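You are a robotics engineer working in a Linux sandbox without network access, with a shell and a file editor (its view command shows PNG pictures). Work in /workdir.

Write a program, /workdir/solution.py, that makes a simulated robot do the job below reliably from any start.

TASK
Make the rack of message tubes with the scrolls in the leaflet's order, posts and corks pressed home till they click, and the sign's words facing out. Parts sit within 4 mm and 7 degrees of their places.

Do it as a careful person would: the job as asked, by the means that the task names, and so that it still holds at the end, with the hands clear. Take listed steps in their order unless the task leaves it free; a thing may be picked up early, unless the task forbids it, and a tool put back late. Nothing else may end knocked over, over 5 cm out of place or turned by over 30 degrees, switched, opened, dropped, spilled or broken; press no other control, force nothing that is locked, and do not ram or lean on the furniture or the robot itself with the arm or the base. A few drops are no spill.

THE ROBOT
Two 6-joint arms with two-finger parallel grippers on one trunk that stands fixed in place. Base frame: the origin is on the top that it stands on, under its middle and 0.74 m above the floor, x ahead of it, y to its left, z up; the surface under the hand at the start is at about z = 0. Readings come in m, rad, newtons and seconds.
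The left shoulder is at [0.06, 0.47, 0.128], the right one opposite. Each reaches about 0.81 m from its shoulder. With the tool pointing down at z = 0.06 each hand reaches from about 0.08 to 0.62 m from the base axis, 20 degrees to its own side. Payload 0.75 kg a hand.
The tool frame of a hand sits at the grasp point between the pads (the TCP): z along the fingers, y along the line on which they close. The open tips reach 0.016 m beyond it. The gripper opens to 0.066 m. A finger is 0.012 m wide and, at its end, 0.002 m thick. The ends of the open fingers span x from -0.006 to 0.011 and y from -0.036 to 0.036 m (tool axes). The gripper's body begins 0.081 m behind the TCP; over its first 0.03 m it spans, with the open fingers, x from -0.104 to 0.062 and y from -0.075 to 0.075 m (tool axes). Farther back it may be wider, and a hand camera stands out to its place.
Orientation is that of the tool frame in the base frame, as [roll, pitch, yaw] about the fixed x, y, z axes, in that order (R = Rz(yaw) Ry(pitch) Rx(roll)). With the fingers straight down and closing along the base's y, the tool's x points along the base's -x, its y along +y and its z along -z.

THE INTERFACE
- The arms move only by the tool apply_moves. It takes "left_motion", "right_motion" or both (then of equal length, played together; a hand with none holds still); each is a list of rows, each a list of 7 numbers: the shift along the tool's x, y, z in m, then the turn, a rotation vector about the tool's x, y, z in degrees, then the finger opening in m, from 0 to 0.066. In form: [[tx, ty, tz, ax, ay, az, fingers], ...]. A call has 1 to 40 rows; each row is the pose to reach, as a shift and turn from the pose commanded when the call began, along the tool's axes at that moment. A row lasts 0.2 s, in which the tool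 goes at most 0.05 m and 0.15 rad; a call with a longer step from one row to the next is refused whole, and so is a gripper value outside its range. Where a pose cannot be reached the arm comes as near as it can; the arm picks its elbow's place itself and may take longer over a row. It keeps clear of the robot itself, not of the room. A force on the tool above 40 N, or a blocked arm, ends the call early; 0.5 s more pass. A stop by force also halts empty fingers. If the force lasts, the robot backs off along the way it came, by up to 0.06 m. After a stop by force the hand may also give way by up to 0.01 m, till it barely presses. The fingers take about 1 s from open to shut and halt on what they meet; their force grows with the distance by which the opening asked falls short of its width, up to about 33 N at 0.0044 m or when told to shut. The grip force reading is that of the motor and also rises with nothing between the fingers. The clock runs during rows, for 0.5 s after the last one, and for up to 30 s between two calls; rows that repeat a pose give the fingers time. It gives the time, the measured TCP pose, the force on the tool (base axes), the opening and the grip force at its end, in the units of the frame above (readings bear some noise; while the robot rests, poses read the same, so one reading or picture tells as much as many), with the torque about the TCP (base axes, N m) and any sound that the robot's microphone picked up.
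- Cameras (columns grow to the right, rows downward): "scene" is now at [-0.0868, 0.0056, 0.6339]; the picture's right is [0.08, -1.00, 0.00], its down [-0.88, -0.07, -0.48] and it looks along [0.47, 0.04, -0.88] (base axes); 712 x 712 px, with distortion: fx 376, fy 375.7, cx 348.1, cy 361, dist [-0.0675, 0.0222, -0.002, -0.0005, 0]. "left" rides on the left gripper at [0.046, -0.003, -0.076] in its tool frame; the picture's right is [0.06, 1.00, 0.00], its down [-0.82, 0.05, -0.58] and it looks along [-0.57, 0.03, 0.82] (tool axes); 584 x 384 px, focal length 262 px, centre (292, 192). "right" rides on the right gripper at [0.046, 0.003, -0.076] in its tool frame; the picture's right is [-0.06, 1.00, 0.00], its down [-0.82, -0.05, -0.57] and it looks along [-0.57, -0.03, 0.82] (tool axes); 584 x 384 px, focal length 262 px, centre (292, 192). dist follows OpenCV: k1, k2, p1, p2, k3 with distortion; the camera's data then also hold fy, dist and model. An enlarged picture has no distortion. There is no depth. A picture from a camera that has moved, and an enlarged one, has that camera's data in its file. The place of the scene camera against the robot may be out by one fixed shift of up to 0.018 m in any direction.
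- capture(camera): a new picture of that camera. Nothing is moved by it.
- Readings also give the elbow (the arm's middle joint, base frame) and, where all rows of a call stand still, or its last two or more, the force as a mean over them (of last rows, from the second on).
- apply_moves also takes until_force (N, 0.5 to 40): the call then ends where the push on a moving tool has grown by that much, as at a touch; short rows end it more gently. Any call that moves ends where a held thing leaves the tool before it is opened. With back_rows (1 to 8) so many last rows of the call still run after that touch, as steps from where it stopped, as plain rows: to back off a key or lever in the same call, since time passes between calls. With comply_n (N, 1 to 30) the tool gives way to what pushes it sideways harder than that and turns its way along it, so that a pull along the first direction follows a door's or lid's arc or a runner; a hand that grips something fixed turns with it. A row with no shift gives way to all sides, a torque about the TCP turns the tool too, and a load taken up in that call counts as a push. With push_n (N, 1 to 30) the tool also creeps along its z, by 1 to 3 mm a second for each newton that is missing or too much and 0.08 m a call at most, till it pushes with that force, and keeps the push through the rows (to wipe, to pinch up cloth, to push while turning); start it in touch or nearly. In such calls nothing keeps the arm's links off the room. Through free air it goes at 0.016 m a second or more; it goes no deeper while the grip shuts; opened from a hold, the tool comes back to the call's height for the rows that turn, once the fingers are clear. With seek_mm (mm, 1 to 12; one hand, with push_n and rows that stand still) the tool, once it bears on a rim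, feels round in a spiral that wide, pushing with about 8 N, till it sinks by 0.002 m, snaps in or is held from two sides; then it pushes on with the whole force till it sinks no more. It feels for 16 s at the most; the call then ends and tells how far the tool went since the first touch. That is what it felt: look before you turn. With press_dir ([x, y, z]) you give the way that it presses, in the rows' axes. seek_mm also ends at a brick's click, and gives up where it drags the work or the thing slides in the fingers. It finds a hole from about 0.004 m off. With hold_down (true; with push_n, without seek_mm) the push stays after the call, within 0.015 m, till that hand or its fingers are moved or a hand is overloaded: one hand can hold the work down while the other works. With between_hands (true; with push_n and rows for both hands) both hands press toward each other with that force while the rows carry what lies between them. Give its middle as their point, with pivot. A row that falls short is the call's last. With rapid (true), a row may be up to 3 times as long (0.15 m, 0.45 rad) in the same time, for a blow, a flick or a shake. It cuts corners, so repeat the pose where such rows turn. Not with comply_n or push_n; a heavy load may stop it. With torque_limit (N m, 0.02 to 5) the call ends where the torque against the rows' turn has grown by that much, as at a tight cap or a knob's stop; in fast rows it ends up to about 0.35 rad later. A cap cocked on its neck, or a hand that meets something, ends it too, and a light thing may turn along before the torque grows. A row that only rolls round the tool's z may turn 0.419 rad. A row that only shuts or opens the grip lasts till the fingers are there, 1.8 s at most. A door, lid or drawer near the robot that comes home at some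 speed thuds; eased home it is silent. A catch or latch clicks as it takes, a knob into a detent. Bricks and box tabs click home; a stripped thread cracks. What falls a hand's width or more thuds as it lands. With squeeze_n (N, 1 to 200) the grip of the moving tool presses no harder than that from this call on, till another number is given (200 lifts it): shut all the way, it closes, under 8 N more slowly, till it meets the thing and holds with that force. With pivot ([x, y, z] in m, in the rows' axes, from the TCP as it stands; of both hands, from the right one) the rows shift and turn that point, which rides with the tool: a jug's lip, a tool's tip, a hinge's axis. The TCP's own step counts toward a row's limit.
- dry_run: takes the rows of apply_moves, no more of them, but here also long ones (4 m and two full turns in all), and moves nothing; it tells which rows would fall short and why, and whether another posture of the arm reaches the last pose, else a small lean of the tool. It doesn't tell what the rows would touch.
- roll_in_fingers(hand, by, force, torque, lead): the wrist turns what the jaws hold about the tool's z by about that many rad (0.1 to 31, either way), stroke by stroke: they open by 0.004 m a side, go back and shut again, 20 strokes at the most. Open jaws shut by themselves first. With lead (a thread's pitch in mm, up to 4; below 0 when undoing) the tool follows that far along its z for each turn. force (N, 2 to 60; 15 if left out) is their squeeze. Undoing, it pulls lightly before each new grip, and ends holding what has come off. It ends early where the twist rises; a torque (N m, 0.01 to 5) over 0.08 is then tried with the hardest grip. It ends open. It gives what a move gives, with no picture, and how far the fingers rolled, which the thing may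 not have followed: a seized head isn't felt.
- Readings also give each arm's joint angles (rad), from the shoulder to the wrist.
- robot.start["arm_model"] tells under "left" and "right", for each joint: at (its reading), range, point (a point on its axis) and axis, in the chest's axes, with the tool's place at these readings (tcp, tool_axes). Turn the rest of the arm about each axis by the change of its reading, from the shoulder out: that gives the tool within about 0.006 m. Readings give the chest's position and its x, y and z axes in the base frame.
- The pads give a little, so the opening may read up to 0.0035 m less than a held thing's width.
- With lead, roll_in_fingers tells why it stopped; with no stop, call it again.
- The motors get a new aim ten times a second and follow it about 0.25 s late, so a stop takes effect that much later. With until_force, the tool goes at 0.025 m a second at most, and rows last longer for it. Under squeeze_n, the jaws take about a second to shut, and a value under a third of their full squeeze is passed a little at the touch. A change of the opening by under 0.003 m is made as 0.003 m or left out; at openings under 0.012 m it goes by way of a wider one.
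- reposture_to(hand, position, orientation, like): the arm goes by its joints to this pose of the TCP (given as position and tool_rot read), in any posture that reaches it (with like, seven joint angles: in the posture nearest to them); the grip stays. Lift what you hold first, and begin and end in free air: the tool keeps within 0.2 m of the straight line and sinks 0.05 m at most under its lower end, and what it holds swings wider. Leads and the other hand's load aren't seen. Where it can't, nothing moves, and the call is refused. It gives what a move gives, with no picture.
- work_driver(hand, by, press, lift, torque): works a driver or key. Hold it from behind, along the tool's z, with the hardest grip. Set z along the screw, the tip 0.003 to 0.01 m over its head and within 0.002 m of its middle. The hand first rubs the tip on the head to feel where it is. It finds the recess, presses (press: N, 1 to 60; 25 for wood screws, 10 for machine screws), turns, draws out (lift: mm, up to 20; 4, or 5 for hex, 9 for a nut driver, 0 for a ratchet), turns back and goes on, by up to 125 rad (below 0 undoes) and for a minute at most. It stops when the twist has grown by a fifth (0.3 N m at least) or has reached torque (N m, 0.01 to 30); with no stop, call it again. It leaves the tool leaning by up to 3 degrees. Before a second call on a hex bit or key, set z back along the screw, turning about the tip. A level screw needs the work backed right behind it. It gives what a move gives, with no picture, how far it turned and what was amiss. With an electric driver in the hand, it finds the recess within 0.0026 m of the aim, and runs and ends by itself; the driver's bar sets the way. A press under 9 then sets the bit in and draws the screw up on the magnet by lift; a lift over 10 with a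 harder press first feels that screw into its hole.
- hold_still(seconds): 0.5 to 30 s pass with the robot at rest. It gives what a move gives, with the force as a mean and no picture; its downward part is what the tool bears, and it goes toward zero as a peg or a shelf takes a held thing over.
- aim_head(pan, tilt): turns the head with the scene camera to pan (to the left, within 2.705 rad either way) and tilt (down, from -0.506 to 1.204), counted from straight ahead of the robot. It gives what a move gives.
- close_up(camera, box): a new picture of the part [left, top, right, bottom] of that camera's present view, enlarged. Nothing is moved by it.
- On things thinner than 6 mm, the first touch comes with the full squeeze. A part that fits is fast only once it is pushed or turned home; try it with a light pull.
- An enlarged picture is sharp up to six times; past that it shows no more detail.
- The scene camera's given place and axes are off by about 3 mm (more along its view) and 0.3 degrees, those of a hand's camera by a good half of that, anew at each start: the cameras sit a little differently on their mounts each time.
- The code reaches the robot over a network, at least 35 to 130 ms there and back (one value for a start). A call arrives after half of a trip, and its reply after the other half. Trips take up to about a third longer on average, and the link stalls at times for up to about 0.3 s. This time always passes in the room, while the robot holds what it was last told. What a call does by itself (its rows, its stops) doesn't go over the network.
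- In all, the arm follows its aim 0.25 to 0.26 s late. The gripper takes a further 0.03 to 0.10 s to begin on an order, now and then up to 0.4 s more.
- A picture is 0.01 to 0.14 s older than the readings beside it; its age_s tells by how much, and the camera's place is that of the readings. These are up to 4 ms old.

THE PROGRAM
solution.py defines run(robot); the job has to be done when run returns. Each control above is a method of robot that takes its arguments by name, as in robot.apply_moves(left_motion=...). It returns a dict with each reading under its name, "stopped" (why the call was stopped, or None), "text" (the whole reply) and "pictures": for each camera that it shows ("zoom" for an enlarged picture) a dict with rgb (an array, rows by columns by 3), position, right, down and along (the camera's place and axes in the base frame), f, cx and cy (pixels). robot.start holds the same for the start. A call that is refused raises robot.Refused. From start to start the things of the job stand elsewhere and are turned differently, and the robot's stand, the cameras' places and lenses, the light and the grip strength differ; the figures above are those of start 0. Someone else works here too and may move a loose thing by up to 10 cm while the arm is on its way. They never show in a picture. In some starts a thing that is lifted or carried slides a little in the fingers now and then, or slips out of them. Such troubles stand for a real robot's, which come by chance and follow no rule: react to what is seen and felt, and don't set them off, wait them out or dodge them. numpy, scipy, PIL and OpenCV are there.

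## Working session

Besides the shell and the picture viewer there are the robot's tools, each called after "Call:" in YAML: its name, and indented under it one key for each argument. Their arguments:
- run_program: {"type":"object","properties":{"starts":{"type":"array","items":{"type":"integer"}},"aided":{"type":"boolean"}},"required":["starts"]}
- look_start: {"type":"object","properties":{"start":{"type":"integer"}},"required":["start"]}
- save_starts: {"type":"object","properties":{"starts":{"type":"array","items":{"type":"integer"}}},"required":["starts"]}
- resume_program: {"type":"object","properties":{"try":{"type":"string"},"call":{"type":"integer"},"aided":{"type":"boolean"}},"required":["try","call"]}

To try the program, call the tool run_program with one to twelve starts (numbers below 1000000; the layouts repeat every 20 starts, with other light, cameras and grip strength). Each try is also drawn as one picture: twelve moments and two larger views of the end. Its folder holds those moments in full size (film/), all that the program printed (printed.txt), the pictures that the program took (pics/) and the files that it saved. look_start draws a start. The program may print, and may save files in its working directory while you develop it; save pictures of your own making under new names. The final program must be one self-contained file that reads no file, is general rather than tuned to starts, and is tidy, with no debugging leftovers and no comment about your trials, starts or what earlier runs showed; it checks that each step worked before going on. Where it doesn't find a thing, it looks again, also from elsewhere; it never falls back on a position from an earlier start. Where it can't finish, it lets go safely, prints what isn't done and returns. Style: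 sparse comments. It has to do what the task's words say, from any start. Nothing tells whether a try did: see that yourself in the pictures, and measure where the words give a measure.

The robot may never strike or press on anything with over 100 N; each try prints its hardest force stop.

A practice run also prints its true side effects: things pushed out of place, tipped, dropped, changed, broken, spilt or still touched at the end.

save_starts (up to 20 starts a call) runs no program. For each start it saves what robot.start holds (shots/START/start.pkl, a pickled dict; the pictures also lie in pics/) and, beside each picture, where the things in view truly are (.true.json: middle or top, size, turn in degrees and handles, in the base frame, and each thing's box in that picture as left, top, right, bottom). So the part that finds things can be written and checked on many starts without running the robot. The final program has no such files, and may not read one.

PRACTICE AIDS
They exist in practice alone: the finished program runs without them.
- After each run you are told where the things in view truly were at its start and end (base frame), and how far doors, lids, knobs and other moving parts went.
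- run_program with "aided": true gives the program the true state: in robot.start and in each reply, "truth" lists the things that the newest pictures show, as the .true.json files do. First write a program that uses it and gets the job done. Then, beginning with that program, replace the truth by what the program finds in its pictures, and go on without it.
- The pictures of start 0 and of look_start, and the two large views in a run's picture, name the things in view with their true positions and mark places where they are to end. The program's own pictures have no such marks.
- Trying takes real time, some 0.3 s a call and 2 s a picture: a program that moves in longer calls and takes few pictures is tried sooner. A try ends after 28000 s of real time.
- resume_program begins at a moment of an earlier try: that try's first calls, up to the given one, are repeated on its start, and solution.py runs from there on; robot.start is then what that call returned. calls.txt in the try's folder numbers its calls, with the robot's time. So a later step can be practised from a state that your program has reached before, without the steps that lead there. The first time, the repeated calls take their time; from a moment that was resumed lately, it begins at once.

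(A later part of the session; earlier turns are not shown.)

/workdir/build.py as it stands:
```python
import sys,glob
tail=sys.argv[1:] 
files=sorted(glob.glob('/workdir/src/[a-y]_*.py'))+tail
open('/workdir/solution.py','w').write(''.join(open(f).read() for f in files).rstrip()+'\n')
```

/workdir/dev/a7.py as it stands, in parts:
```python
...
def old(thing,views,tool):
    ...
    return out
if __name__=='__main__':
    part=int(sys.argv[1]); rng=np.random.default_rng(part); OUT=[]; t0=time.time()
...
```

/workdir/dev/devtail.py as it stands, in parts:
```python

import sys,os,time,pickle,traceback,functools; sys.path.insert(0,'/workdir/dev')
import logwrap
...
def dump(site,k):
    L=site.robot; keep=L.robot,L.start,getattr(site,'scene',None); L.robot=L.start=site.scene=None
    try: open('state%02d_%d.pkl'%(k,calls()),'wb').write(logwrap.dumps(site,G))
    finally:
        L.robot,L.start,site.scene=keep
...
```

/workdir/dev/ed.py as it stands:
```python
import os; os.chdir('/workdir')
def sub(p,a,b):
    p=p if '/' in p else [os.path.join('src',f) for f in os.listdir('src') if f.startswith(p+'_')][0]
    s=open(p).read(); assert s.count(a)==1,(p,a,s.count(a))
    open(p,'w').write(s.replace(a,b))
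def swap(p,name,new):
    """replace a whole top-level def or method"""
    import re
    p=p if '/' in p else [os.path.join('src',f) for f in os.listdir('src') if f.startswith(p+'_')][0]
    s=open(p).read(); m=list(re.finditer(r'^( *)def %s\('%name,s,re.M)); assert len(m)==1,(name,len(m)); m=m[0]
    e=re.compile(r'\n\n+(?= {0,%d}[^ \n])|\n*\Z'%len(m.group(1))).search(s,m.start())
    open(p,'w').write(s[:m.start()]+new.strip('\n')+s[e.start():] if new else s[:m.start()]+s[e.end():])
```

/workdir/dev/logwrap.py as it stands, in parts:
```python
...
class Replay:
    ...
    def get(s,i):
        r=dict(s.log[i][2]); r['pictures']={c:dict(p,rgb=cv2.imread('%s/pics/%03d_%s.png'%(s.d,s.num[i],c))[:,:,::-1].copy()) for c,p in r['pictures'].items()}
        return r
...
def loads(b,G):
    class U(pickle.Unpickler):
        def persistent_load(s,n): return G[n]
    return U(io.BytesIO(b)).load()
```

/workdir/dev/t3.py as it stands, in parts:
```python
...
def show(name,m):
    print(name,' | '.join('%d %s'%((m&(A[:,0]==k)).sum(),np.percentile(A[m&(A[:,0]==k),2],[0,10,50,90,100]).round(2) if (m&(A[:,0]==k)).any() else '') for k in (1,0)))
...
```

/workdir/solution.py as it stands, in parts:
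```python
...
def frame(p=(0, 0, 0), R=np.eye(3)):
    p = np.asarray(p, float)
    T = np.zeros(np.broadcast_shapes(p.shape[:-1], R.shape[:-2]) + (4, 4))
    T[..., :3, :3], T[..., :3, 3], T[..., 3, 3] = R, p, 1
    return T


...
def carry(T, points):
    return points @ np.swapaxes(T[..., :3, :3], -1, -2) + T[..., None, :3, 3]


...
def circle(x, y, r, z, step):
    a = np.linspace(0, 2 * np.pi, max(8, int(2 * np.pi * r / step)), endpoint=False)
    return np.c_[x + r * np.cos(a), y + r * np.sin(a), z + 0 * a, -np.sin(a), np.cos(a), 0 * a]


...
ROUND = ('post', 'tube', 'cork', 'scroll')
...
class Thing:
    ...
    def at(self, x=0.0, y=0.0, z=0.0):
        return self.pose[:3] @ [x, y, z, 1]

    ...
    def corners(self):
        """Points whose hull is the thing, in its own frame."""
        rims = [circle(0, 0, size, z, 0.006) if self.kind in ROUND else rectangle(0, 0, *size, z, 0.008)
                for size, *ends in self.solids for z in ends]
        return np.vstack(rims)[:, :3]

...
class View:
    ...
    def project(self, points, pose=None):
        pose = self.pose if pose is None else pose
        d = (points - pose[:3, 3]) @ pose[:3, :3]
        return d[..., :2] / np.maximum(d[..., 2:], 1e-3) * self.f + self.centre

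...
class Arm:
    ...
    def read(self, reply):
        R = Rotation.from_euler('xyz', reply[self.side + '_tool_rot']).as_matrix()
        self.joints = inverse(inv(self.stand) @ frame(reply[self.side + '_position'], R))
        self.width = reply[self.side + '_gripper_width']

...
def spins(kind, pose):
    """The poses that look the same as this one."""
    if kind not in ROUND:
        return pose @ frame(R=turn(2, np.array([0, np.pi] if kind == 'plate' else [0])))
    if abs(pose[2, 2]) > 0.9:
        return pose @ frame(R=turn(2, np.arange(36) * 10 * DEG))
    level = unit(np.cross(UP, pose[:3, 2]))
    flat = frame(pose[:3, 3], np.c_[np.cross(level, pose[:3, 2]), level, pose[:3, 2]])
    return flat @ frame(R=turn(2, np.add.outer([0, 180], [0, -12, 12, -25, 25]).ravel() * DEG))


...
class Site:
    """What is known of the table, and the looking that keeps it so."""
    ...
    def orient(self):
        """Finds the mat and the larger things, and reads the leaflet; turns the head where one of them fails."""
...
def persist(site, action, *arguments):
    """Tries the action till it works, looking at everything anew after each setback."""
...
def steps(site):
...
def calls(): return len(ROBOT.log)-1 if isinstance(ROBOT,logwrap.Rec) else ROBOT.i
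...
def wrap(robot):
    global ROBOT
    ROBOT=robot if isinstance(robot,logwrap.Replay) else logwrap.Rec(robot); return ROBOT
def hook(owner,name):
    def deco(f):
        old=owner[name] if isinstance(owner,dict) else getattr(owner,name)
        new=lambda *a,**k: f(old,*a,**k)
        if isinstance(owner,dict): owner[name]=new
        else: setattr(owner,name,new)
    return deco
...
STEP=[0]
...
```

View /workdir/v/a.png

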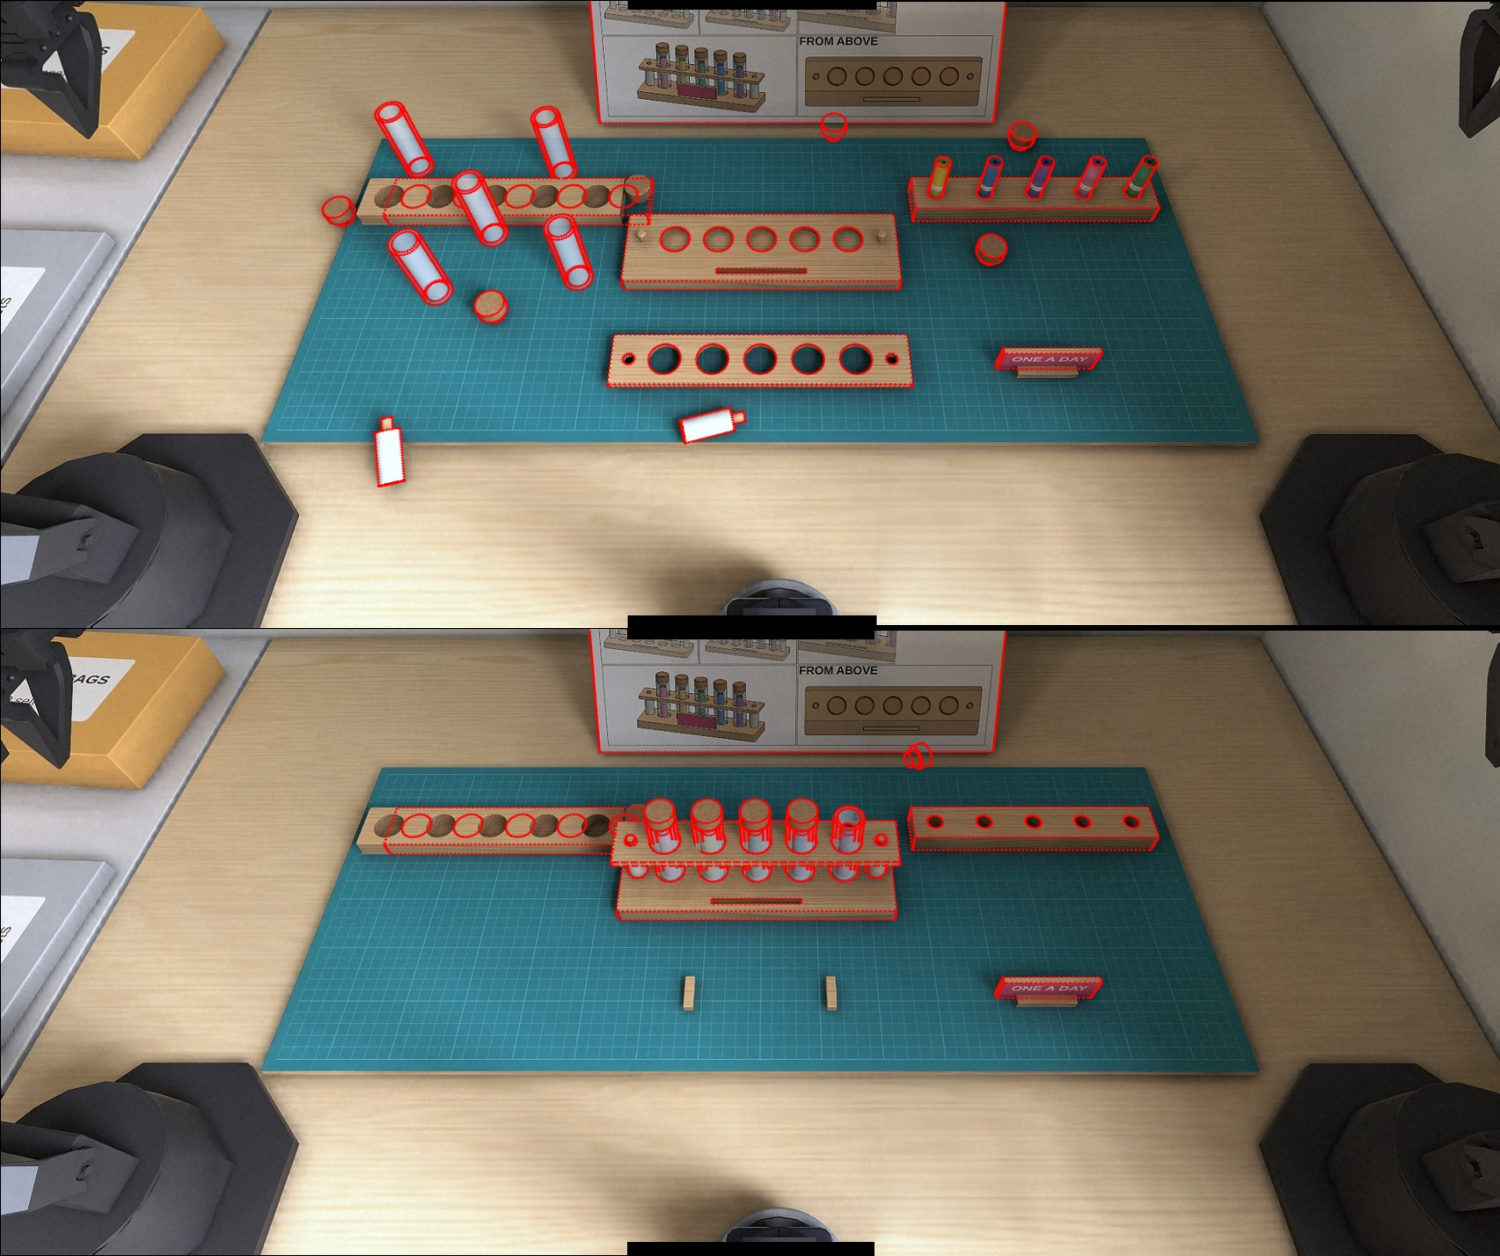

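```bash
cd /workdir; cat src/g_site.py
```

```text
# ---------------------------------------------------------------- the workplace

WORK_AREA = (np.array([-0.27, -0.52]), np.array([0.325, 0.54]))
# The robot's trunk and its arms' feet, in its own frame: x, y, radius, top.
ROBOT_BODY = [(0.03, 0, 0.03, 0.7), (0.03, 0, 0.055, 0.03)]
ROBOT_BODY += [(0.06, y, r, top) for y in (0.47, -0.47) for r, top in ((0.125, 0.03), (0.08, 0.2))]
# Footprints of the wall at the table's right end, and of what is kept beyond its left end.
NEIGHBOURS = [(0, side * (TABLE_END + 0.2), 0, 0.7, 0.2, 0, top) for side, top in ((-1, 1.0), (1, 0.07))]
FLAT_THINGS = ('base', 'plate', 'tube block', 'scroll block', 'sign')
PARTS = {'post': 2, 'plate': 1, 'tube': 5, 'scroll': 5, 'cork': 5, 'sign': 1}
TUBE_SEAT = BASE_HEIGHT - POCKET_DEPTH
SEAT_HEIGHT = {'post': BASE_HEIGHT, 'plate': BASE_HEIGHT + POST_BODY, 'tube': TUBE_SEAT, 'scroll': TUBE_SEAT + 0.004,
               'cork': TUBE_SEAT + 0.076, 'sign': BASE_HEIGHT - SLOT_DEPTH}
# Where on the leaflet its fifth picture shows the scrolls' upper ends.
PRINTED_SCROLLS = np.linspace([0, 0.183, 0.150], [0, 0.128, 0.143], 5)
HEAD_POSES = ((0.0, 0.9), (0.08, 0.8), (-0.08, 1.0))
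# Places of the left hand over the mat (x, y, azimuth, tilt) from which its camera surveys it.
TOUR = np.array([(-0.10, 0.22, 0, 0), (0.06, 0.25, 0, 0.1), (-0.03, 0.08, -1.5, 0.45), (0.0, 0.28, 1.4, 0),
                 (-0.02, 0.2, 2.0, -0.2)])


class Site:
    """What is known of the table, and the looking that keeps it so."""

    def __init__(self, robot):
        self.robot, self.things, self.stands = Link(robot), [], []
        self.surveys, self.attempt, self.mishaps = 0, 0, []
        self.arms = [Arm(self.robot, side) for side in ('left', 'right')]
        self.origin = np.eye(4)

    def all(self, kind):
        return [t for t in self.things if t.kind == kind]

    def one(self, kind):
        if not self.all(kind):
            raise Setback('the %s is not to be seen' % kind)
        return self.all(kind)[0]

    def loose(self, kind, hue=None):
        """The parts at hand; doubtful ones count only after another search has found no better."""
        things = [t for t in self.all(kind) if t.bearer is not self.base and hue in (None, t.hue)]
        return [t for t in things if not t.doubtful] or things * (self.attempt > 0)

    def mounted(self, kind, y):
        return next((t for t in self.all(kind) if t.bearer is self.base and abs(t.seat[1, 3] - y) < 0.02), None)

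    def place(self, kind, y=0.0):
        """Where such a part ends."""
        return self.base.pose @ frame([SLOT_X if kind == 'sign' else ROW_X, y, SEAT_HEIGHT[kind]])

    def forget(self, thing):
        """Leaves it to the next survey to find the thing."""
        thing.rest_on(None, thing.pose)
        if thing.kind in PARTS:
            self.things.remove(thing)

    def space(self, *without, ahead=False):
        """The room as it is without some things, or as it will be with the rack built."""
        body = [(*(self.origin @ [x, y, 0, 1])[:2], 0, 0, 0, r, top) for x, y, r, top in ROBOT_BODY]
        things = [t for t in self.things if t not in without] + self.stands
        if ahead:
            things += [Thing('plate', self.place('plate'))] + [Thing('cork', self.place('cork', y)) for y in POCKETS]
        return Space(things, body + NEIGHBOURS, self.mishaps)

    def travel(self, arm, joints):
        for other in self.arms:
            if other is not arm:
                self.park(other)
        arm.sweep(self.space(arm.held).route(arm, joints))

    def park(self, arm):
        if not arm.parked:
            arm.sweep(self.space(arm.held).route(arm, arm.rest))
            arm.aim = arm.rest

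    def zoom(self, points, eye):
        """An enlarged picture of the scene camera that takes in the points."""
        d = carry(inv(eye), points)
        uv = d[:, :2] / d[:, 2:]
        middle, half = (uv.min(0) + uv.max(0)) / 2, np.ptp(uv, axis=0).max() / 2
        k1, k2 = self.raw.get('dist', [0, 0])[:2]
        r2 = middle @ middle
        centre = middle * (1 + k1 * r2 + k2 * r2 ** 2) * self.raw['f'] + [self.raw['cx'], self.raw['cy']]
        size = self.raw['rgb'].shape[0]
        half = np.clip(half * self.raw['f'], size / 12, size / 2 - 1)
        centre = np.clip(centre, half, size - half)
        box = np.r_[centre - half, centre + half].round().astype(int).tolist()
        return self.robot('close_up', camera='scene', box=box)['pictures']['zoom']

    def watch(self, *things):
        """Views of the things by the camera of the hand that is out, and last a close one by the scene camera."""
        views = [arm.look(self.things) for arm in self.arms if not arm.parked]
        points = np.vstack([carry(t.pose, t.corners()) for t in things])
        view = View(self.zoom(points.mean(0) + 1.12 * (points - points.mean(0)), self.eye), self.eye)
        for arm in self.arms:
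            arm.mask(view, body=True)
        return views + [view]

    def panorama(self):
        (x0, y0), (x1, y1) = WORK_AREA
        strips = [lattice([x0, x1], [y], [0, 0.04]) for y in np.linspace(y0, y1, 7)[1::2]]
        pictures = [self.zoom(np.vstack([s, s + [0, 0.06, 0], s - [0, 0.06, 0]]), self.eye) for s in strips]
        self.scene = View(stitch(pictures, np.median([p['f'] for p in pictures])), self.eye)
        return self.scene

    def tour(self, arm):
        """Views by a hand's camera, from other places at each survey."""
        views = []
        shift = np.sin(self.surveys * np.array([2.4, 1.3, 4.1, 0.9])) * [0.04, 0.06, 0.5, 0.1]
        for x, y, azimuth, tilt in TOUR + shift:
            joints = arm.joints_for(frame([x, y * arm.sign, 0.21], pointing(azimuth * arm.sign, tilt)))
            if arm.reaches(joints):
                self.travel(arm, joints)
                arm.play([arm.aim])
                views.append(arm.look(self.things, wide=True))
        return [view for view in views if view.located]

    def orient(self):
        """Finds the mat and the larger things, and reads the leaflet; turns the head where one of them fails."""
        for arm in self.arms:
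            arm.reset()
        for pan, tilt in HEAD_POSES:
            self.robot('aim_head', pan=pan, tilt=tilt)
            self.raw = self.robot('capture', camera='scene')['pictures']['scene']
            try:
                self.find_mat()
                for kind in FLAT_THINGS:
                    self.things += find([self.scene], kind, 1, (-MAT_HALF, MAT_HALF), self.things)
                self.base = self.one('base')
                self.home = levelled(self.base.pose, MAT_TOP)
                self.stands = [Thing(kind + ' stand', levelled(self.one(kind).pose @ frame([0, y, 0]), MAT_TOP))
                               for kind, y in (('plate', -0.06), ('plate', 0.06), ('sign', 0))]
                return self.find_scrolls()
            except SETBACKS as why:
                print('looking again:', why)
        raise Trouble("the things on the table can't be made out")

    def find_mat(self):
        stated = stated_pose(self.raw)
        view = View(self.zoom(lattice([0.12, 0.72], [-0.45, 0.45], [0, 0.1]), stated), stated)
        xs, ys = np.arange(0, 0.8, 0.003), np.arange(-0.7, 0.7, 0.003)
        cells = lattice(xs, ys, [MAT_TOP])
        teal = view.sample(view.teal * (view.green > 0.12), view.project(cells)).reshape(len(xs), len(ys)) > 0.5
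        teal = cv2.morphologyEx(teal.astype('u1'), cv2.MORPH_OPEN, np.ones((3, 3)))
        count, labels, stats, _ = cv2.connectedComponentsWithStats(teal)
        if count < 2:
            raise Setback('the mat is not to be seen')
        centre, _, angle = cv2.minAreaRect(cells[labels.ravel() == 1 + stats[1:, 4].argmax(), :2].astype('f4'))
        view.pose = inv(frame([*centre, 0], turn(2, ((angle + 45) % 90 - 45) * DEG))) @ stated
        view.locate(inv(weights([0.02] * 3, [0.02] * 3)), [], (16, 8, 4, 2))
        self.eye = view.pose
        if self.panorama().locate(inv(weights([0.01] * 3, [0.01] * 3)), [], (10, 4)) is None:
            raise Setback("the mat's grid can't be made out")
        self.eye = view.pose = self.scene.pose
        origin = self.eye @ inv(stated)
        yaw = turn(2, np.arctan2(origin[1, 0], origin[0, 0]))
        self.origin = frame((self.eye[:3, 3] - yaw @ stated[:3, 3]) * [1, 1, 0], yaw)
        for arm in self.arms:
            arm.origin = self.origin
        self.things = find_leaflet(view)

    def find_scrolls(self):
        block = self.one('scroll block')
        for scroll in in_block('scroll', None, [block]):
            upper = carry(scroll.pose, lattice([0], [-0.002, 0, 0.002], np.linspace(0.042, 0.058, 8)))
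            scroll.hue = tuple(np.median(self.scene.sample(tones(self.scene), self.scene.project(upper)), 0))
            scroll.rest_on(block, scroll.pose)
            self.things.append(scroll)
        self.hues = self.in_order(np.array([t.hue for t in self.all('scroll')]))

    def in_order(self, hues):
        """Sorts the scrolls' colours as the leaflet prints them, from left to right."""
        sheet = self.one('leaflet').pose
        view = View(self.zoom(carry(sheet, PRINTED_SCROLLS), self.eye), self.eye)
        shifts = lattice([0], *[np.arange(-0.005, 0.0051, 0.001)] * 2)
        spots = shifts[:, None, None] + PRINTED_SCROLLS[:, None] + lattice([0], [-0.001, 0, 0.001], [-0.002, 0, 0.002])
        printed = view.sample(np.dstack([view.warmth, view.green]), view.project(carry(sheet, spots))).mean(2)
        printed -= printed.mean(1, keepdims=True)
        printed, real = printed[(printed ** 2).sum((1, 2)).argmax()], hues - hues.mean(0)
        unlike = norm(printed[:, None] / printed.std() - real / real.std(), axis=2)
        order = linear_sum_assignment(unlike)[1]
        if (unlike.argmin(1) != order).sum() > 1:
            raise Setback("the scrolls' order can't be read")
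        return [tuple(hues[k]) for k in order]

    def survey(self):
        """Checks the things that aren't yet in the rack, and finds anew those that are not where they were."""
        views = [self.panorama() if self.surveys else self.scene] + [v for arm in self.arms for v in self.tour(arm)]
        self.surveys += 1
        for thing in [t for t in self.things if not t.bearer and t.kind != 'leaflet']:
            if not thing.doubtful and any(
                    refit(thing, witnesses(thing, views), self.things, rest_prior(thing), reach) > enough(thing, 0.45)
                    for reach in ((0.005,) if thing.kind in ROUND else (0.005, 0.02))):
                continue
            self.forget(thing)
            if thing.riders:
                self.retrace(thing, views)
            elif thing.kind not in PARTS:
                others = [t for t in self.things if thing not in (t, t.bearer)]
                for found in find(views, thing.kind, 1, WORK_AREA, others):
                    thing.pose = found.pose
        for kind in ('plate', 'sign', 'tube', 'post', 'cork'):
            self.search(views, kind, None, PARTS[kind] - len(self.all(kind)))
        for hue in self.hues:
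            self.search(views, 'scroll', hue, 1 - sum(t.hue == hue for t in self.things))

    def retrace(self, thing, views):
        """Finds the half-built rack where it has been shifted to."""
        start, fits = thing.pose, []
        for shift in lattice(*[np.linspace(-0.1, 0.1, 9)] * 2, [0]):
            thing.pose = frame(shift) @ start
            fits.append((refit(thing, views[:1], self.things, rest_prior(thing), 0.018), thing.pose))
        thing.pose = max(fits, key=lambda f: f[0])[1]
        refit(thing, witnesses(thing, views), self.things, rest_prior(thing), 0.005)

    def search(self, views, kind, hue, missing):
        """Looks for missing parts in one view after the other, as one may be hidden from the scene camera."""
        weak, stands = [], self.stands * (kind in ROUND)
        for lead in views:
            order = [lead] + [view for view in views if view is not lead]
            for thing in find(order, kind, missing, WORK_AREA, self.things + stands, hue) if missing > 0 else []:
                thing.doubtful = thing.score < enough(thing, TRUSTED_SCORE)
                (weak if thing.doubtful else self.things).append(thing)
                missing -= not thing.doubtful
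                thing.surety = 0.1 * thing.standing
                refit_ends(thing, witnesses(thing, order), self.things, rest_prior(thing), 0.004)
        for thing in sorted(weak, key=lambda t: -t.score):
            if missing > 0 and not any(clash(views[0], thing, other) for other in self.things):
                self.things.append(thing)
                missing -= 1
```

```bash
cd /workdir; cat src/d_find.py; grep -E "block" runs/090_start418/notes.txt | head
```

```text
# ---------------------------------------------------------------- finding things

WHITE = ('tube', 'post')
MAT_TONE, TABLE_TONE = (-0.7, 0.3), (0.3, 0)
PLATE_STAND, HOLE_FLOOR, LEAFLET_LEAN = 0.008, 0.003, 0.535
# A cork may lie on its cap's rim alone, or aslant with its plug down too.
CORK_SLANT = 31 * DEG
# A long part that has fallen may lie with one end up on a block, or on top of it.
PROPPED_SLANTS, BLOCK_TOP = DEG * np.array([12, 22, 32, 42]), 0.019
LEAST_SCORE, TRUSTED_SCORE, SURE_SCORE = 0.5, 0.92, 1.05
# Glass shows weaker edges and colour than the other parts.
GLASS_SHARE = 0.78


def ramp(value, low, high):
    return np.clip((value - low) / (high - low), 0, 1)


def tones(view):
    """The picture's warmth and greenness, with the camera's cast taken out by those of the mat and the table."""
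    if view.tones is None:
        c, g = (cv2.GaussianBlur(a, (0, 0), 1.2) for a in (view.warmth, view.green))
        lit = (view.free > 0.5) & (view.grey > np.log(45)) & (view.image.max(2) < 248)
        mat = lit & (view.teal > 0.9)
        cold, teal = (np.median(a[mat]) if mat.sum() > 500 else usual for a, usual in ((c, -0.75), (g, 0.3)))
        wood = lit & (c > cold + 0.85)
        warm = np.median(c[wood]) if wood.sum() > 3000 else cold + 1.12
        view.tones = np.dstack([(c - warm) / (warm - cold) + TABLE_TONE[0], g - teal + MAT_TONE[1]]).astype('f4')
    return view.tones


def likeness(view, kind, hue=None):
    """How much each pixel has the colour of such a thing, from 0 to 1."""
    c, g = np.moveaxis(tones(view), 2, 0)
    glare = 0.14 * ramp(view.image[..., 0], 225, 252) + 0.04 * ramp(view.image[..., 1], 235, 252)
    if kind == 'tube':
        like = ramp(c, -0.58, -0.48) * ramp(c + glare, 0.25, 0.17) * ramp(g, 0.3, 0.22) * ramp(view.grey, 3.9, 4.3)
    elif kind == 'post':
        like = ramp(c, -0.3, -0.2) * ramp(c + glare, 0.23, 0.16) * ramp(view.grey, 4.2, 4.7)
    elif kind == 'cork':
        like = ramp(c, 0.33, 0.43) * ramp(g, 0.16, 0.08) * ramp(g, -0.25, -0.15)
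    elif kind == 'sign':
        like = ramp(g, -0.15, -0.3) * ramp(c, -0.1, 0.05)
    elif kind == 'scroll':
        leeway = max(0.45, norm(np.subtract(hue, [MAT_TONE, TABLE_TONE]), axis=1).min())
        like = ramp(np.hypot(c - hue[0], g - hue[1]) / leeway, 0.66, 0.36)
        # The closing bridges the white band round it.
        like = cv2.morphologyEx(like, cv2.MORPH_CLOSE, cv2.getStructuringElement(cv2.MORPH_ELLIPSE, (11, 11)))
    else:
        like = ramp(c, 0.0, 0.2) * ramp(g, -0.3, -0.15)
    return (like * view.free).astype('f4')


def resting(kind, propped):
    """The ways in which a thing can rest, as turns and the height of its middle over the floor."""
    thing = Thing(kind, np.eye(4))
    half = thing.length / 2
    if kind in ROUND:
        ways, slants = [(np.eye(3), half)], [(0, thing.radius)]
        if propped:
            ways, slants = [], [(s, thing.radius * np.cos(s) + half * np.sin(s)) for s in PROPPED_SLANTS]
            slants.append((0, thing.radius + BLOCK_TOP))
        elif kind == 'cork':
            ways.append((turn(0, np.pi), half))
            slants.append((CORK_SLANT, thing.radius - 0.0005))
        return ways + [(turn(2, a * DEG) @ turn(1, np.pi / 2 - s), h) for a in range(0, 360, 15) for s, h in slants]
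    yaws = [turn(2, a * DEG) for a in range(-90, 90, 6)]
    return [(R, half + stand) for R in yaws for stand in ((PLATE_STAND, 0) if kind == 'plate' else (0,))]


def probes(view, thing, R, middles):
    """Pixels on and just beside a thing for each place of its middle."""
    if thing.kind not in ROUND:
        (hx, hy), h = thing.solids[0][0], thing.length / 2
        on = lattice([-0.8 * hx, 0.8 * hx], np.linspace(-0.92, 0.92, 7) * hy, [h] if hx > 0.01 else [0, 0.7 * h])
        off = np.vstack([lattice([hx + 0.005], np.linspace(-0.9, 0.9, 5) * hy, [h + 0.003]),
                         lattice([-hx - 0.005], np.linspace(-0.9, 0.9, 5) * hy, [-h - 0.005]),
                         lattice([-0.5 * hx, 0.5 * hx], [-hy - 0.009, hy + 0.009], [0])])
        return (view.project(middles[:, None] + P @ R.T) for P in (on, off))
    rays = unit(middles - view.eye)[:, None]
    axis = R[:, 2]
    side = unit(np.cross(rays, axis + 1e-4))
    ahead = np.cross(side, rays)
    half, ways = thing.length / 2, np.array([[-1], [1]])
    low, high = {'post': (-0.025, 0.015), 'cork': (-0.002, 0.0105)}.get(thing.kind, (-half, half))
    spine = middles[:, None] + np.linspace(low, high, 6 if thing.kind != 'cork' else 2)[:, None] * axis
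    cap = thing.radius * abs(rays @ axis)[..., None] * ahead
    ends = np.concatenate([spine[:, :1] - 0.6 * cap, spine[:, -1:] + 0.6 * cap], 1)
    on = [spine + k * thing.radius * side for k in (-0.65, 0, 0.65)] + [ends]
    off = [spine + k * (thing.radius + 0.004) * side for k in (-1, 1)]
    beyond = middles[:, None] + ways * (half * axis + cap + 0.004 * ahead)
    off += [beyond + k * thing.radius * side for k in (-0.4, 0.4)]
    return (view.project(np.concatenate(P, 1)) for P in (on, off))


def colour_score(views, thing, R, middles):
    """How much more of the thing's colour lies within its outline than around it."""
    total, weight = 0, 1e-6
    for view in views:
        like, clear = view.likeness
        on, off = probes(view, thing, R, middles)
        seen = view.sample(clear, on).mean(1)
        inside = view.sample(like, on).mean(1) / (seen + 1e-6)
        around = view.sample(like, off).mean(1) / np.maximum(view.sample(clear, off).mean(1), 0.5)
        w = seen ** 2 * (1 if view is views[0] else np.clip(0.2 / norm(middles - view.eye, axis=1), 0, 0.8) ** 2)
        total, weight = total + w * (inside - 0.7 * around), weight + w
    return total / np.maximum(weight, 0.3)


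def map_likeness(view, kind, hue, known):
    """Keeps the likeness with the view, leaving out the known things that are of such a colour."""
    clear = view.free.copy()
    similar = WHITE if kind in WHITE else ('scroll', 'sign') if kind == 'scroll' else set(SOLIDS) - set(WHITE)
    for thing in known:
        if thing.kind == 'leaflet' or thing.kind in similar:
            view.blot(clear, carry(thing.pose, thing.corners()))
    view.likeness = likeness(view, kind, hue) * clear, clear


def guesses(views, kind, hue, area, count, props):
    """Groups of rival poses of rest, within the area (two corners), whose outline holds the thing's colour.

    With props, which are footprints, they are poses that rest on one of those.
    """
    thing, view = Thing(kind, np.eye(4), hue), views[0]
    like = view.likeness[0]
    xy = lattice(*(np.arange(lo, hi, 0.003 if kind in ROUND else 0.004) for lo, hi in zip(*area)))
    outside = (abs(xy) - MAT_HALF).max(1)
    size = int(2.2 * min(thing.radius, 0.007) * view.f / norm(np.r_[xy.mean(0), 0] - view.eye)) + 1
    near = cv2.blur(like, (size, size))
    found = []
    for R, height in resting(kind, bool(props)):
        middles = np.c_[xy, floor_at(xy) + height]
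        upright = abs(R[2, 2]) > 0.9
        if kind in ROUND and upright:
            middles = middles[(outside < 0) | (outside > 0.6 * thing.radius)]
        spot = R @ [0.8 * thing.radius * (kind == 'plate'), 0, (0.012 - height) * (kind == 'tube' and upright)]
        middles = middles[view.sample(near, view.project(middles + spot)) > 0.3]
        if props and len(middles):
            spine = middles[:, None] + np.outer(np.linspace(0, thing.length / 2, 6), R[:, 2])
            middles = middles[abs(distances(props, spine).min(1) - thing.radius) < 0.004]
        if len(middles):
            middles = middles[np.argsort(-colour_score(views[:1], thing, R, middles))[:count * (60 if upright else 12)]]
            found += [(score, R, m) for score, m in zip(colour_score(views, thing, R, middles), middles) if score > 0.2]
    if not found:
        return
    _, turns, middles = (np.array(a) for a in zip(*sorted(found, key=lambda f: -f[0])))
    axes = turns[:, :, 2 if kind in ROUND else 1]
    sight = unit(middles - view.eye)
    most = 6 if props else {'cork': 11, 'tube': 4, 'post': 3, 'scroll': 3}.get(kind, 1)
    left = np.ones(len(middles), bool)
    while left.any():
        lead = left.argmax()
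        apart = np.cross(middles - middles[lead], sight[lead])
        lengthwise = unit(np.cross(axes[lead], sight[lead]))
        sideways = norm(apart - np.outer(apart @ lengthwise, lengthwise), axis=1)
        group = left & (sideways < 0.014) & (norm(apart, axis=1) < max(0.018, 0.45 * thing.length))
        left &= ~group
        poses = []
        while group.any() and len(poses) < most:
            i = group.argmax()
            turned = (abs(axes @ axes[i]) < 0.85) | (abs(abs(axes[:, 2]) - abs(axes[i, 2])) > 0.1)
            group &= turned | (norm((middles - middles[i]) * [1, 1, 4], axis=1) > 0.025)
            poses.append(frame(middles[i], turns[i]) @ frame([0, 0, -thing.length / 2]))
        flip = {'base': frame(R=turn(2, np.pi)), 'post': FLIPS['post'], 'cork': FLIPS['cork']}.get(kind)
        poses += [pose @ flip for pose in poses if flip is not None and not 0.1 < pose[2, 2] < 0.9]
        yield [Thing(kind, pose, hue) for pose in poses]


def in_block(kind, hue, known):
    """Such things as they would stand in the holes of their block."""
    return [Thing(kind, block.pose @ frame([x, y, HOLE_FLOOR]), hue)
            for block in known if block.kind == kind + ' block' for x, y, _ in HOLES[block.kind]]


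def visible_edges(view, thing, others):
    edges = thing.contour(view.eye)
    world = placed(thing.pose, edges)
    keep = view.sees(world[:, :3]) & (world[:, 2] > floor_at(world) - 0.002)
    near = [t for t in others if t is not thing and (t.kind, thing.kind) != ('tube', 'scroll')
            and norm(np.cross(t.middle - view.eye, unit(thing.middle - view.eye))) < 0.2]
    return edges[keep & ~hidden_by(near, view.eye, world[:, :3])], len(edges)


def search_edges(thing, views, others, prior, reach):
    """The nudge that lays most of the thing's edges on steps in colour (cross-entropy search)."""
    tables = []
    for view in views:
        edges = placed(thing.pose, visible_edges(view, thing, others)[0])
        score, s, uv, n = view.profiles(edges, reach * view.f / norm(thing.middle - view.eye))
        slope = ((view.project(edges[:, None, :3] + 1e-4 * np.eye(3)) - uv[:, None]) * n[:, None]).sum(2) / 1e-4
        J = np.c_[slope, np.cross(edges[:, :3] - thing.middle, slope)] / (s[1] - s[0])
        tables.append((view, (score / (score + 0.12)).astype('f4'), J))
    random = np.random.default_rng(0)
    mean = np.zeros(6)
    spread = inv(prior + weights([0.6 * reach] * 3, [0.6 * reach / norm(thing.corners().std(0))] * 3))
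    for _ in range(5):
        X = random.multivariate_normal(mean, spread, 500)
        X[0] = mean
        gain = -0.5 * ((X @ prior) * X).sum(1)
        for view, score, J in tables:
            if len(J):
                where = np.dstack(np.broadcast_arrays(X @ J.T + score.shape[1] // 2, np.arange(len(J))))
                gain += 0.7 * view.sample(score, where).sum(1)
        best = X[np.argsort(-gain)[:12]]
        mean, spread = best[0], np.cov(best.T) + 0.05 * spread
    return mean


def fit(thing, views, others, prior, reach):
    """Moves the thing by up to the reach, till its edges lie on those in the pictures."""
    centre = frame([0, 0, thing.length / 2])
    start = thing.pose @ centre
    if thing.kind in ROUND:
        prior = prior + 1e6 * np.outer(*[np.r_[0, 0, 0, thing.pose[:3, 2]]] * 2)
    x = search_edges(thing, views, others, prior, reach)
    thing.pose = nudged(start, x) @ inv(centre)

    def misfit(x):
        pose = nudged(start, x)
        return np.concatenate([((v.project(carry(pose, P)) - q) * n).sum(1) for v, P, q, n in found])

    for reach in (0.0012, 0.0007):
        found = []
        for view in views:
            edges, _ = visible_edges(view, thing, others)
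            pixels = max(1.5, reach * view.f / norm(thing.middle - view.eye))
            strength, q, n = view.find_edges(placed(thing.pose, edges), pixels)
            ok = strength > 0.04
            weight = ramp(strength[ok, None], -0.1, 0.2) / pixels
            found.append((view, edges[ok, :3] - centre[:3, 3], q[ok], n[ok] * weight))
        x, _ = solve(misfit, prior * 3, 0.45, x, 3)
        thing.pose = nudged(start, x) @ inv(centre)


def support(thing, views, others):
    """The share of the thing's edges that the pictures bear out."""
    total = count = 0
    for view in views:
        edges, whole = visible_edges(view, thing, others)
        edges = placed(thing.pose, edges)
        near = max(0.8, 0.0004 * view.f / norm(thing.middle - view.eye))
        strength, q, n = view.find_edges(edges, 2.5 * near)
        miss = ((view.project(edges[:, :3]) - q) * n).sum(1)
        total += (ramp(strength, 0.03, 0.15) * np.exp(-0.5 * (miss / near) ** 2)).sum()
        count += len(edges) + 0.1 * (whole - len(edges))
    return total / max(count, 1)


def enough(thing, level):
    return level * (GLASS_SHARE if thing.kind == 'tube' else 1)


def refit(thing, views, others, prior, reach):
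    """Fits the thing and gives its support. Depth is unsure, so a part that comes out under the floor is raised."""
    fit(thing, views, others, prior, reach)
    borne_out, corners = support(thing, views, others), carry(thing.pose, thing.corners())
    if thing.kind in ROUND:
        thing.pose = lifted(thing.pose, max(0, floor_at(corners).min() - 0.0015 - corners[:, 2].min()))
    return borne_out


def mouth_vote(view, tube):
    """Over 0 where a lying tube's top is its open end, through which the ground shows more clearly."""
    z = np.arange(-0.035, tube.length + 0.035, 0.001)
    spine = carry(tube.pose, np.outer(z, UP))
    side = np.cross(unit(spine - view.eye), tube.pose[:3, 2])
    sine = norm(side, axis=1)
    uv = view.project(spine[:, None] + np.r_[-0.016, -0.005:0.006:0.0025, 0.016][:, None] * unit(side)[:, None])
    tone, free = view.sample(tones(view), uv), (view.sample(view.free, uv) > 0.9).all(1)
    if free[abs(z - tube.length / 2) < tube.length / 2 + 0.005].mean() < 0.9:
        return 0.0
    haze = norm(np.median(tone[:, 1:-1], 1, keepdims=True) - tone[:, [0, -1]], axis=2)
    haze /= np.median(haze[abs(z - tube.length / 2) < 0.025], 0) + 1e-6
    weight = free * sine * ramp(np.ptp(haze, axis=1), 0.5, 0.2)
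    # Each end shows as an ellipse that reaches so far along the tube; the tube itself may lie a little shifted.
    ellipse, z = 0.011 * np.sqrt(abs(sine ** -2 - 1)), z - np.arange(-0.015, 0.0151, 0.001)[:, None]
    glass = ramp(tube.length / 2 + ellipse - abs(z - tube.length / 2), -0.001, 0.001)
    mouths = np.array([ramp(ellipse - abs(z - end), 0, 0.002) for end in (tube.length, 0)])
    models = glass * (1 - np.multiply.outer([0.15, 0.3, 0.45], mouths))
    own, other = (np.minimum(abs(haze.mean(1) - models), 0.45) ** 2 @ weight).min((0, 2))
    return other - own


def refit_ends(thing, views, others, prior, reach):
    """Like refit, but turns a part end for end once all its pictures so far speak for that."""
    if thing.kind not in UNLIKE_ENDS or thing.kind == 'post' and thing.standing and not thing.bearer:
        return refit(thing, views, others, prior, reach)
    rival = Thing(thing.kind, thing.pose @ FLIPS[thing.kind])
    own, other = (refit(t, views, [t for t in others if t is not thing], prior, reach) for t in (thing, rival))
    vote = own - other
    if thing.kind == 'tube' and thing.lying:
        vote = 0.5 * vote + 0.1 * sum(mouth_vote(view, thing) for view in views)
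    thing.surety = min(thing.surety, 0.1) + vote
    if thing.surety < 0:
        thing.pose, thing.surety = rival.pose, -thing.surety
    return max(own, other)


def prior_about(thing, pivot, shifts, turns):
    """How freely the thing may shift along, and turn about, the axes of the pivot frame."""
    A = np.kron(np.eye(2), pivot[:3, :3].T)
    A[:3, 3:] = pivot[:3, :3].T @ np.cross(np.eye(3), pivot[:3, 3] - thing.middle).T
    return A.T @ weights(shifts, turns) @ A


def rest_prior(thing):
    """How freely a thing that rests on the table or the mat may differ from a guess."""
    if thing.kind not in ROUND or abs(thing.pose[2, 2]) > 0.9:
        return weights([0.01, 0.01, 0.004 if thing.kind == 'plate' else 0.0007], [0.005, 0.005, 0.3])
    if thing.propped:
        foot = min(thing.at(), thing.at(z=thing.length), key=lambda p: p[2])
        return prior_about(thing, frame(foot), [0.01, 0.01, 0.002], [0.2] * 3)
    off_mat = (abs(carry(thing.pose, thing.corners())[:, :2]) - MAT_HALF).max(1)
    if off_mat.min() < 0.012 and off_mat.max() > -0.012:
        return weights([0.01, 0.01, 0.005], [0.2] * 3)
    tipping = np.r_[0, 0, 0, unit(np.cross(UP, thing.pose[:3, 2]))] / 0.005
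    return weights([0.01, 0.01, 0.0007], [0.3] * 3) + np.outer(tipping, tipping)


def witnesses(thing, views):
    """The first view, and the two others that show the thing best."""
    corners = carry(thing.pose, thing.corners())
    worth = [view.sees(corners).mean() ** 3 / norm(thing.middle - view.eye) for view in views[1:]]
    return views[:1] + [views[1 + i] for i in np.argsort(worth)[::-1][:2] if worth[i] > 1]


def appraise(thing, views, known):
    """Fits a guess and tells how well it is borne out in edges and colour."""
    views = witnesses(thing, views)
    reach = 0.008 if thing.kind in ROUND else 0.014
    fit(thing, views[:1], known, rest_prior(thing), reach)
    if len(views) > 1:
        fit(thing, views, known, rest_prior(thing), 0.005)
    thing.colour = colour_score(views, thing, thing.pose[:3, :3], thing.middle[None])[0]
    thing.edge = support(thing, views, known)
    steep = abs(thing.pose[2, 2])
    unlikely = 0.2 * (steep > 0.9 and abs(lowest(thing) - floor_at(thing.middle)) > 0.006) + 0.06 * (0.1 < steep < 0.9)
    unlikely += 0.04 * (thing.kind == 'cork' and not thing.standing)
    return thing.edge + 0.5 * thing.colour - unlikely * (thing.kind in ROUND)


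def overlap(view, a, b):
    """The share of the smaller outline that two things have in common."""
    hulls = [cv2.convexHull(view.project(carry(t.pose, t.corners())).astype('f4')) for t in (a, b)]
    return cv2.intersectConvexConvex(*hulls)[0] / min(cv2.contourArea(h) for h in hulls)


def clash(view, a, b):
    sunk = distances(b.footprints(), carry(a.pose, a.corners())).min() < -0.003
    if b.kind not in ROUND and a.kind in ROUND:
        return sunk and not a.standing or a.kind == 'cork' and overlap(view, a, b) > 0.8
    return sunk or overlap(view, a, b) > (0.75 if a.kind == b.kind else 0.9)


def unrivalled(view, things):
    """The things that don't clash with a better one, best first."""
    kept = []
    for thing in sorted(things, key=lambda t: -t.score):
        if not any(clash(view, thing, other) for other in kept):
            kept.append(thing)
    return kept


def sift(groups, spare, views, count, known, found):
    """Adds the guesses that are borne out to what is found; gives up after some spare groups."""
    for group in groups:
        group = [t for t in group if not any(overlap(views[0], t, other) > 0.8 for other in found)]
        for thing in group:
            thing.score = appraise(thing, views, known)
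        good = [t for t in group if t.score > LEAST_SCORE and not any(clash(views[0], t, other) for other in known)]
        found = unrivalled(views[0], found + good)
        spare -= bool(group) and (len(found) >= count or not good)
        if spare < 0 or len(found) >= count and found[count - 1].score > SURE_SCORE:
            break
    return found


def find(views, kind, count, area, known, hue=None):
    """The best borne out things of a kind beside the known ones, so many at the most."""
    for view in views:
        map_likeness(view, kind, hue, known)
    housed = [t for t in in_block(kind, hue, known) if (area[0] < t.at()[:2]).all() and (t.at()[:2] < area[1]).all()
              and colour_score(views, t, t.pose[:3, :3], t.middle[None])[0] > 0.15]
    groups = itertools.chain([housed], guesses(views, kind, hue, area, count, []))
    found = sift(groups, 2 + bool(housed), views, count, known, [])
    sure = [t for t in found if t.score > enough(t, SURE_SCORE)]
    if kind in LONG and len(sure) < count:
        props = [row for t in known if t.kind != 'leaflet' for row in t.footprints()]
        found += sift(guesses(views, kind, hue, area, count, props), 1, views, count, known, sure)
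    return unrivalled(views[0], found)[:count]


def find_leaflet(view):
    """The leaflet leans back behind the mat, and is the only thing there that is full of print."""
    (_, half), _, height = SOLIDS['leaflet'][0]
    ys, zs = np.arange(-0.7, 0.7, 0.002), np.arange(0.4 * height, height, 0.002)
    sheet = carry(frame([MAT_HALF[0] + 0.03, 0, 0], turn(1, LEAFLET_LEAN)), lattice([0], ys, zs))
    grey = view.sample(view.grey, view.project(sheet)).reshape(len(ys), len(zs))
    ink = ramp(cv2.morphologyEx(grey, cv2.MORPH_BLACKHAT, np.ones((7, 7))), 0.1, 0.3).mean(1)
    y = ys[np.convolve(ramp(ink, 0.02, 0.08), np.hanning(int(half / 0.001) + 20) ** 0.2, 'same').argmax()]
    tries = [Thing('leaflet', frame([MAT_HALF[0] + dx, y + dy, 0], turn(1, LEAFLET_LEAN)))
             for dx, dy in lattice([0.025, 0.05], [-0.03, -0.01, 0.01])]
    scores = [refit(t, [view], [], weights([0.02, 0.02, 0.002], [0.003, 0.02, 0.03]), 0.02) for t in tries]
    return [tries[np.argmax(scores)]] if max(scores) > 0.3 else []


[40]   fit tube block r5 [-0.1 -3.1  0.3 -0.  -3.  -0.9] 0.47 
[40]   fit scroll block r5 [-0.2  0.1  0.3  0.4 -1.2  0.5] 0.879 
[592]   fit tube block r5 [ 0.1 -0.5 -0.3  0.8 -1.9  0.4] 0.477 
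[592]   fit scroll block r5 [ 0.1  0.  -0.2  0.4  0.3 -0.5] 0.873 
[629]   fit tube block r5 [ 0.   2.9  0.   0.9 -2.4  0.5] 0.514 
[629]   fit scroll block r5 [-0.4  0.1  0.5  1.5 -0.7  1.2] 0.926 
[677]   fit tube block r5 [-0.1 -3.1  0.   0.7 -0.7  0.7] 0.524 
[677]   fit scroll block r5 [ 0.4 -0.2 -0.5  0.5 -1.1  1. ] 0.877 
[715]   fit tube block r5 [-0.2  3.3  0.3 -0.6 -1.6 -0.8] 0.52 
[715]   fit scroll block r5 [ 0.   0.  -0.  -1.3  0.7 -1.5] 0.917 
```

```bash
cd /workdir; cp solution.py dev/old_dev.py; cat > dev/d1.py <<'EOF'
exec(open('/workdir/dev/ed.py').read())
sub('d',"""        flip = {'base': frame""","""        if kind not in ROUND:
            # A part of like colour at its end makes a thing seem shifted lengthwise.
            poses = [poses[0] @ frame([0, y, 0]) for y in (0, -0.02, 0.02, -0.04, 0.04)]
        flip = {'base': frame""")
EOF
python3 dev/d1.py; python3 build.py dev/devtail.py; nproc; ls runs/*/log.pkl | wc -l; cat > dev/d3.py <<'EOF'
import sys,glob,os; sys.path.insert(0,'/workdir/dev')
os.environ['OMP_NUM_THREADS']='1'; os.environ['OPENBLAS_NUM_THREADS']='1'
import multiprocessing as mp, pickle, time
def one(a):
    d,src=a
    G={}; exec(open(src).read(),G); G['cv2'].setNumThreads(1); G['QUIET'].append(1)
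    try:
        R=G['logwrap'].Replay(d,12)
        if R.start.get('t',9)>1: return None
        G['wrap'](R); s=G['Site'](R); t=time.process_time(); s.orient()
        return {x.kind:(x.middle*1e3,x.edge) for x in s.things if x.kind in G['FLAT_THINGS']},time.process_time()-t
    except BaseException as e: return repr(e)[:80]
if __name__=='__main__':
    D={}
    for f in sorted(glob.glob('/workdir/runs/*/log.pkl')):
        d=os.path.dirname(f)
        if int(d.split('/')[-1][:3])>=44 and os.path.getsize(f)>150000: D[d.split('start')[-1]]=d
    D=list(D.values()); print(len(D))
    with mp.Pool(int(sys.argv[1])) as p:
        N=p.map(one,[(d,'/workdir/solution.py') for d in D],1)
        O=p.map(one,[(d,'/workdir/dev/old_dev.py') for d in D],1)
    pickle.dump((D,O,N),open('/workdir/dev/flat.pkl','wb'))
    import numpy as np
    for d,o,n in zip(D,O,N):
        if not isinstance(o,tuple) or not isinstance(n,tuple):
            if o or n: print(d[-12:],o if isinstance(o,str) else 'ok',n if isinstance(n,str) else 'ok')
            continue
        for k in o[0]:
            if np.linalg.norm(o[0][k][0]-n[0][k][0])>1.5 or n[0][k][1]<.6: print(d[-12:],k,o[0][k][0].round(),round(o[0][k][1],2),n[0][k][0].round(),round(n[0][k][1],2))
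    print(np.mean([o[1] for o in O if isinstance(o,tuple)]),np.mean([o[1] for o in N if isinstance(o,tuple)]),sum(isinstance(o,tuple) for o in N))
EOF
time python3 dev/d3.py $(nproc)
```

```text
2
230
78
090_start418 tube block [ 72. 237.  18.] 0.46 [ 72. 260.  18.] 0.87
1.9932317868970586 2.5469547361764704 68
real	2m44.151s
user	5m21.097s
sys	0m2.624s
```

```bash
cd /workdir; grep -E "SURVEY|SETBACK|STEP [5-9] |ENDS tube|PLAN tube|fit tube r[27] " runs/090_start423/notes.txt | cut -c1-180 | sed -n '1,200p' | awk '/STEP 8/{f=1} f||/SURVEY/||/up -?0.0/' | head -60
```

```text
[40] ENDS tube up 0.0 0 0.228 FLIPPED
[40] SURVEY t[-40 293  52]:1.15 t[ 82 104  52]:1.05 t[224 288  12]:0.97 t[126 398  53]:0.88 t[125  99  52]:0.78 p[-127  304   19]:1.33 p[-151   87   18]:1.22 c[ 17 177  20]:1.41 c[
[253] STEP 8 tube 0.04
[253] PLAN tube cost 0.627 left from [125.1  99.   52.4] up 1.0 pitch 22 goal cpu 0.1
[257]   fit tube r7 [-0.3 -0.2  0.9 -0.8 -1.3  0. ] 0.755 
[257]   fit tube r7 [ 0.2 -0.6  1.7  1.2  0.5 -0. ] 0.62 
[257] ENDS tube up 1.0 0.177 0.235 
[267] ENDS tube up 1.0 0.235 0.163 
[281] STEP 9 tube 0.08
[281] PLAN tube cost 3.94 left from [223.5 287.6  12. ] up 0.0 pitch -55 goal cpu 1.1
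[285]   fit tube r7 [ 1.3  0.5  0.9 -0.1 -1.1 18.3] 0.5 unlocated
[285]   fit tube r7 [-2.9  1.   1.4 -0.5 -4.3 18.8] 0.582 unlocated
[285] ENDS tube up -0.0 0.228 0.122 
[295] ENDS tube up 1.0 0.122 0.0605 
[310] ENDS tube up -1.0 0.0605 0.0386 FLIPPED
[310] SETBACK the tube is held the wrong way round
[348] SURVEY c[ 16 177  21]:1.41 c[-19 361  21]:1.37 c[ 27 275  20]:1.34 c[131   8  21]:1.30 c[   2 -409   11]:1.26
[348] PLAN tube cost 7.79 left from [-90.  431.3 275.8] up -0.6 pitch 122 (array([-121.2,  253.2,   22.7]), 0) cpu 1.4
[359] PLAN tube cost 3.68 left from [-100.3  291.    22.8] up 0.0 pitch 52 goal cpu 1.2
[363]   fit tube r7 [ 0.9 -1.5 -0.  -1.   0.6 -2.8] 0.572 
[363]   fit tube r7 [ 1.8  0.2 -0.1 -0.7  0.4 -4.6] 0.453 
[363] ENDS tube up -0.0 0.0386 0.0894 
[372] ENDS tube up 1.0 0.0894 0.099 
```

```bash
cd /workdir; cat > dev/d4.py <<'EOF'
import sys; sys.path.insert(0,'/workdir/dev')
exec(open('/workdir/solution.py').read())
d='/workdir/runs/'+sys.argv[1]
ims=[]
@hook(G,'mouth_vote')
def _(old,view,tube):
    r=old(view,tube)
    P=view.project(carry(tube.pose,tube.corners())); lo,hi=P.min(0),P.max(0); c=(lo+hi)/2; h=(hi-lo).max()*.7
    M=np.array([[200/h,0,200-c[0]*200/h],[0,200/h,200-c[1]*200/h]])
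    im=cv2.warpAffine(view.rgb,M,(400,400),flags=cv2.INTER_CUBIC)
    cv2.circle(im,tuple((M@np.r_[view.project(tube.at(z=tube.length)[None])[0],1]).astype(int).tolist()),2,(255,0,0),-1)
    cv2.putText(im,'%d: %.2f'%(calls(),r),(4,20),0,.7,(0,0,255),2); ims.append(im); return r
for f,stop in [a.split(':') for a in sys.argv[2:]]:
    R=logwrap.Replay(d,int(stop)); wrap(R); R.i=int(f.split('_')[1])
    site=SITE=logwrap.loads(open(d+'/'+f+'.pkl','rb').read(),G); site.robot.robot=R; STEP[0]=int(f[5:7])
    if STEP[0]==0: site.scene=None; R.i=0; site=Site(R); site.orient()
    try:
        for step in list(steps(site))[STEP[0]:]: persist(site,*step)
    except logwrap.Done as e: print('done',e)
logwrap.show(ims[:12],4)
EOF
python3 dev/d4.py 090_start423 state00_9:41 state09_281:364
```

```text
done (41, 'apply_moves')
setback: the tube is held the wrong way round
done (364, 'apply_moves')
```

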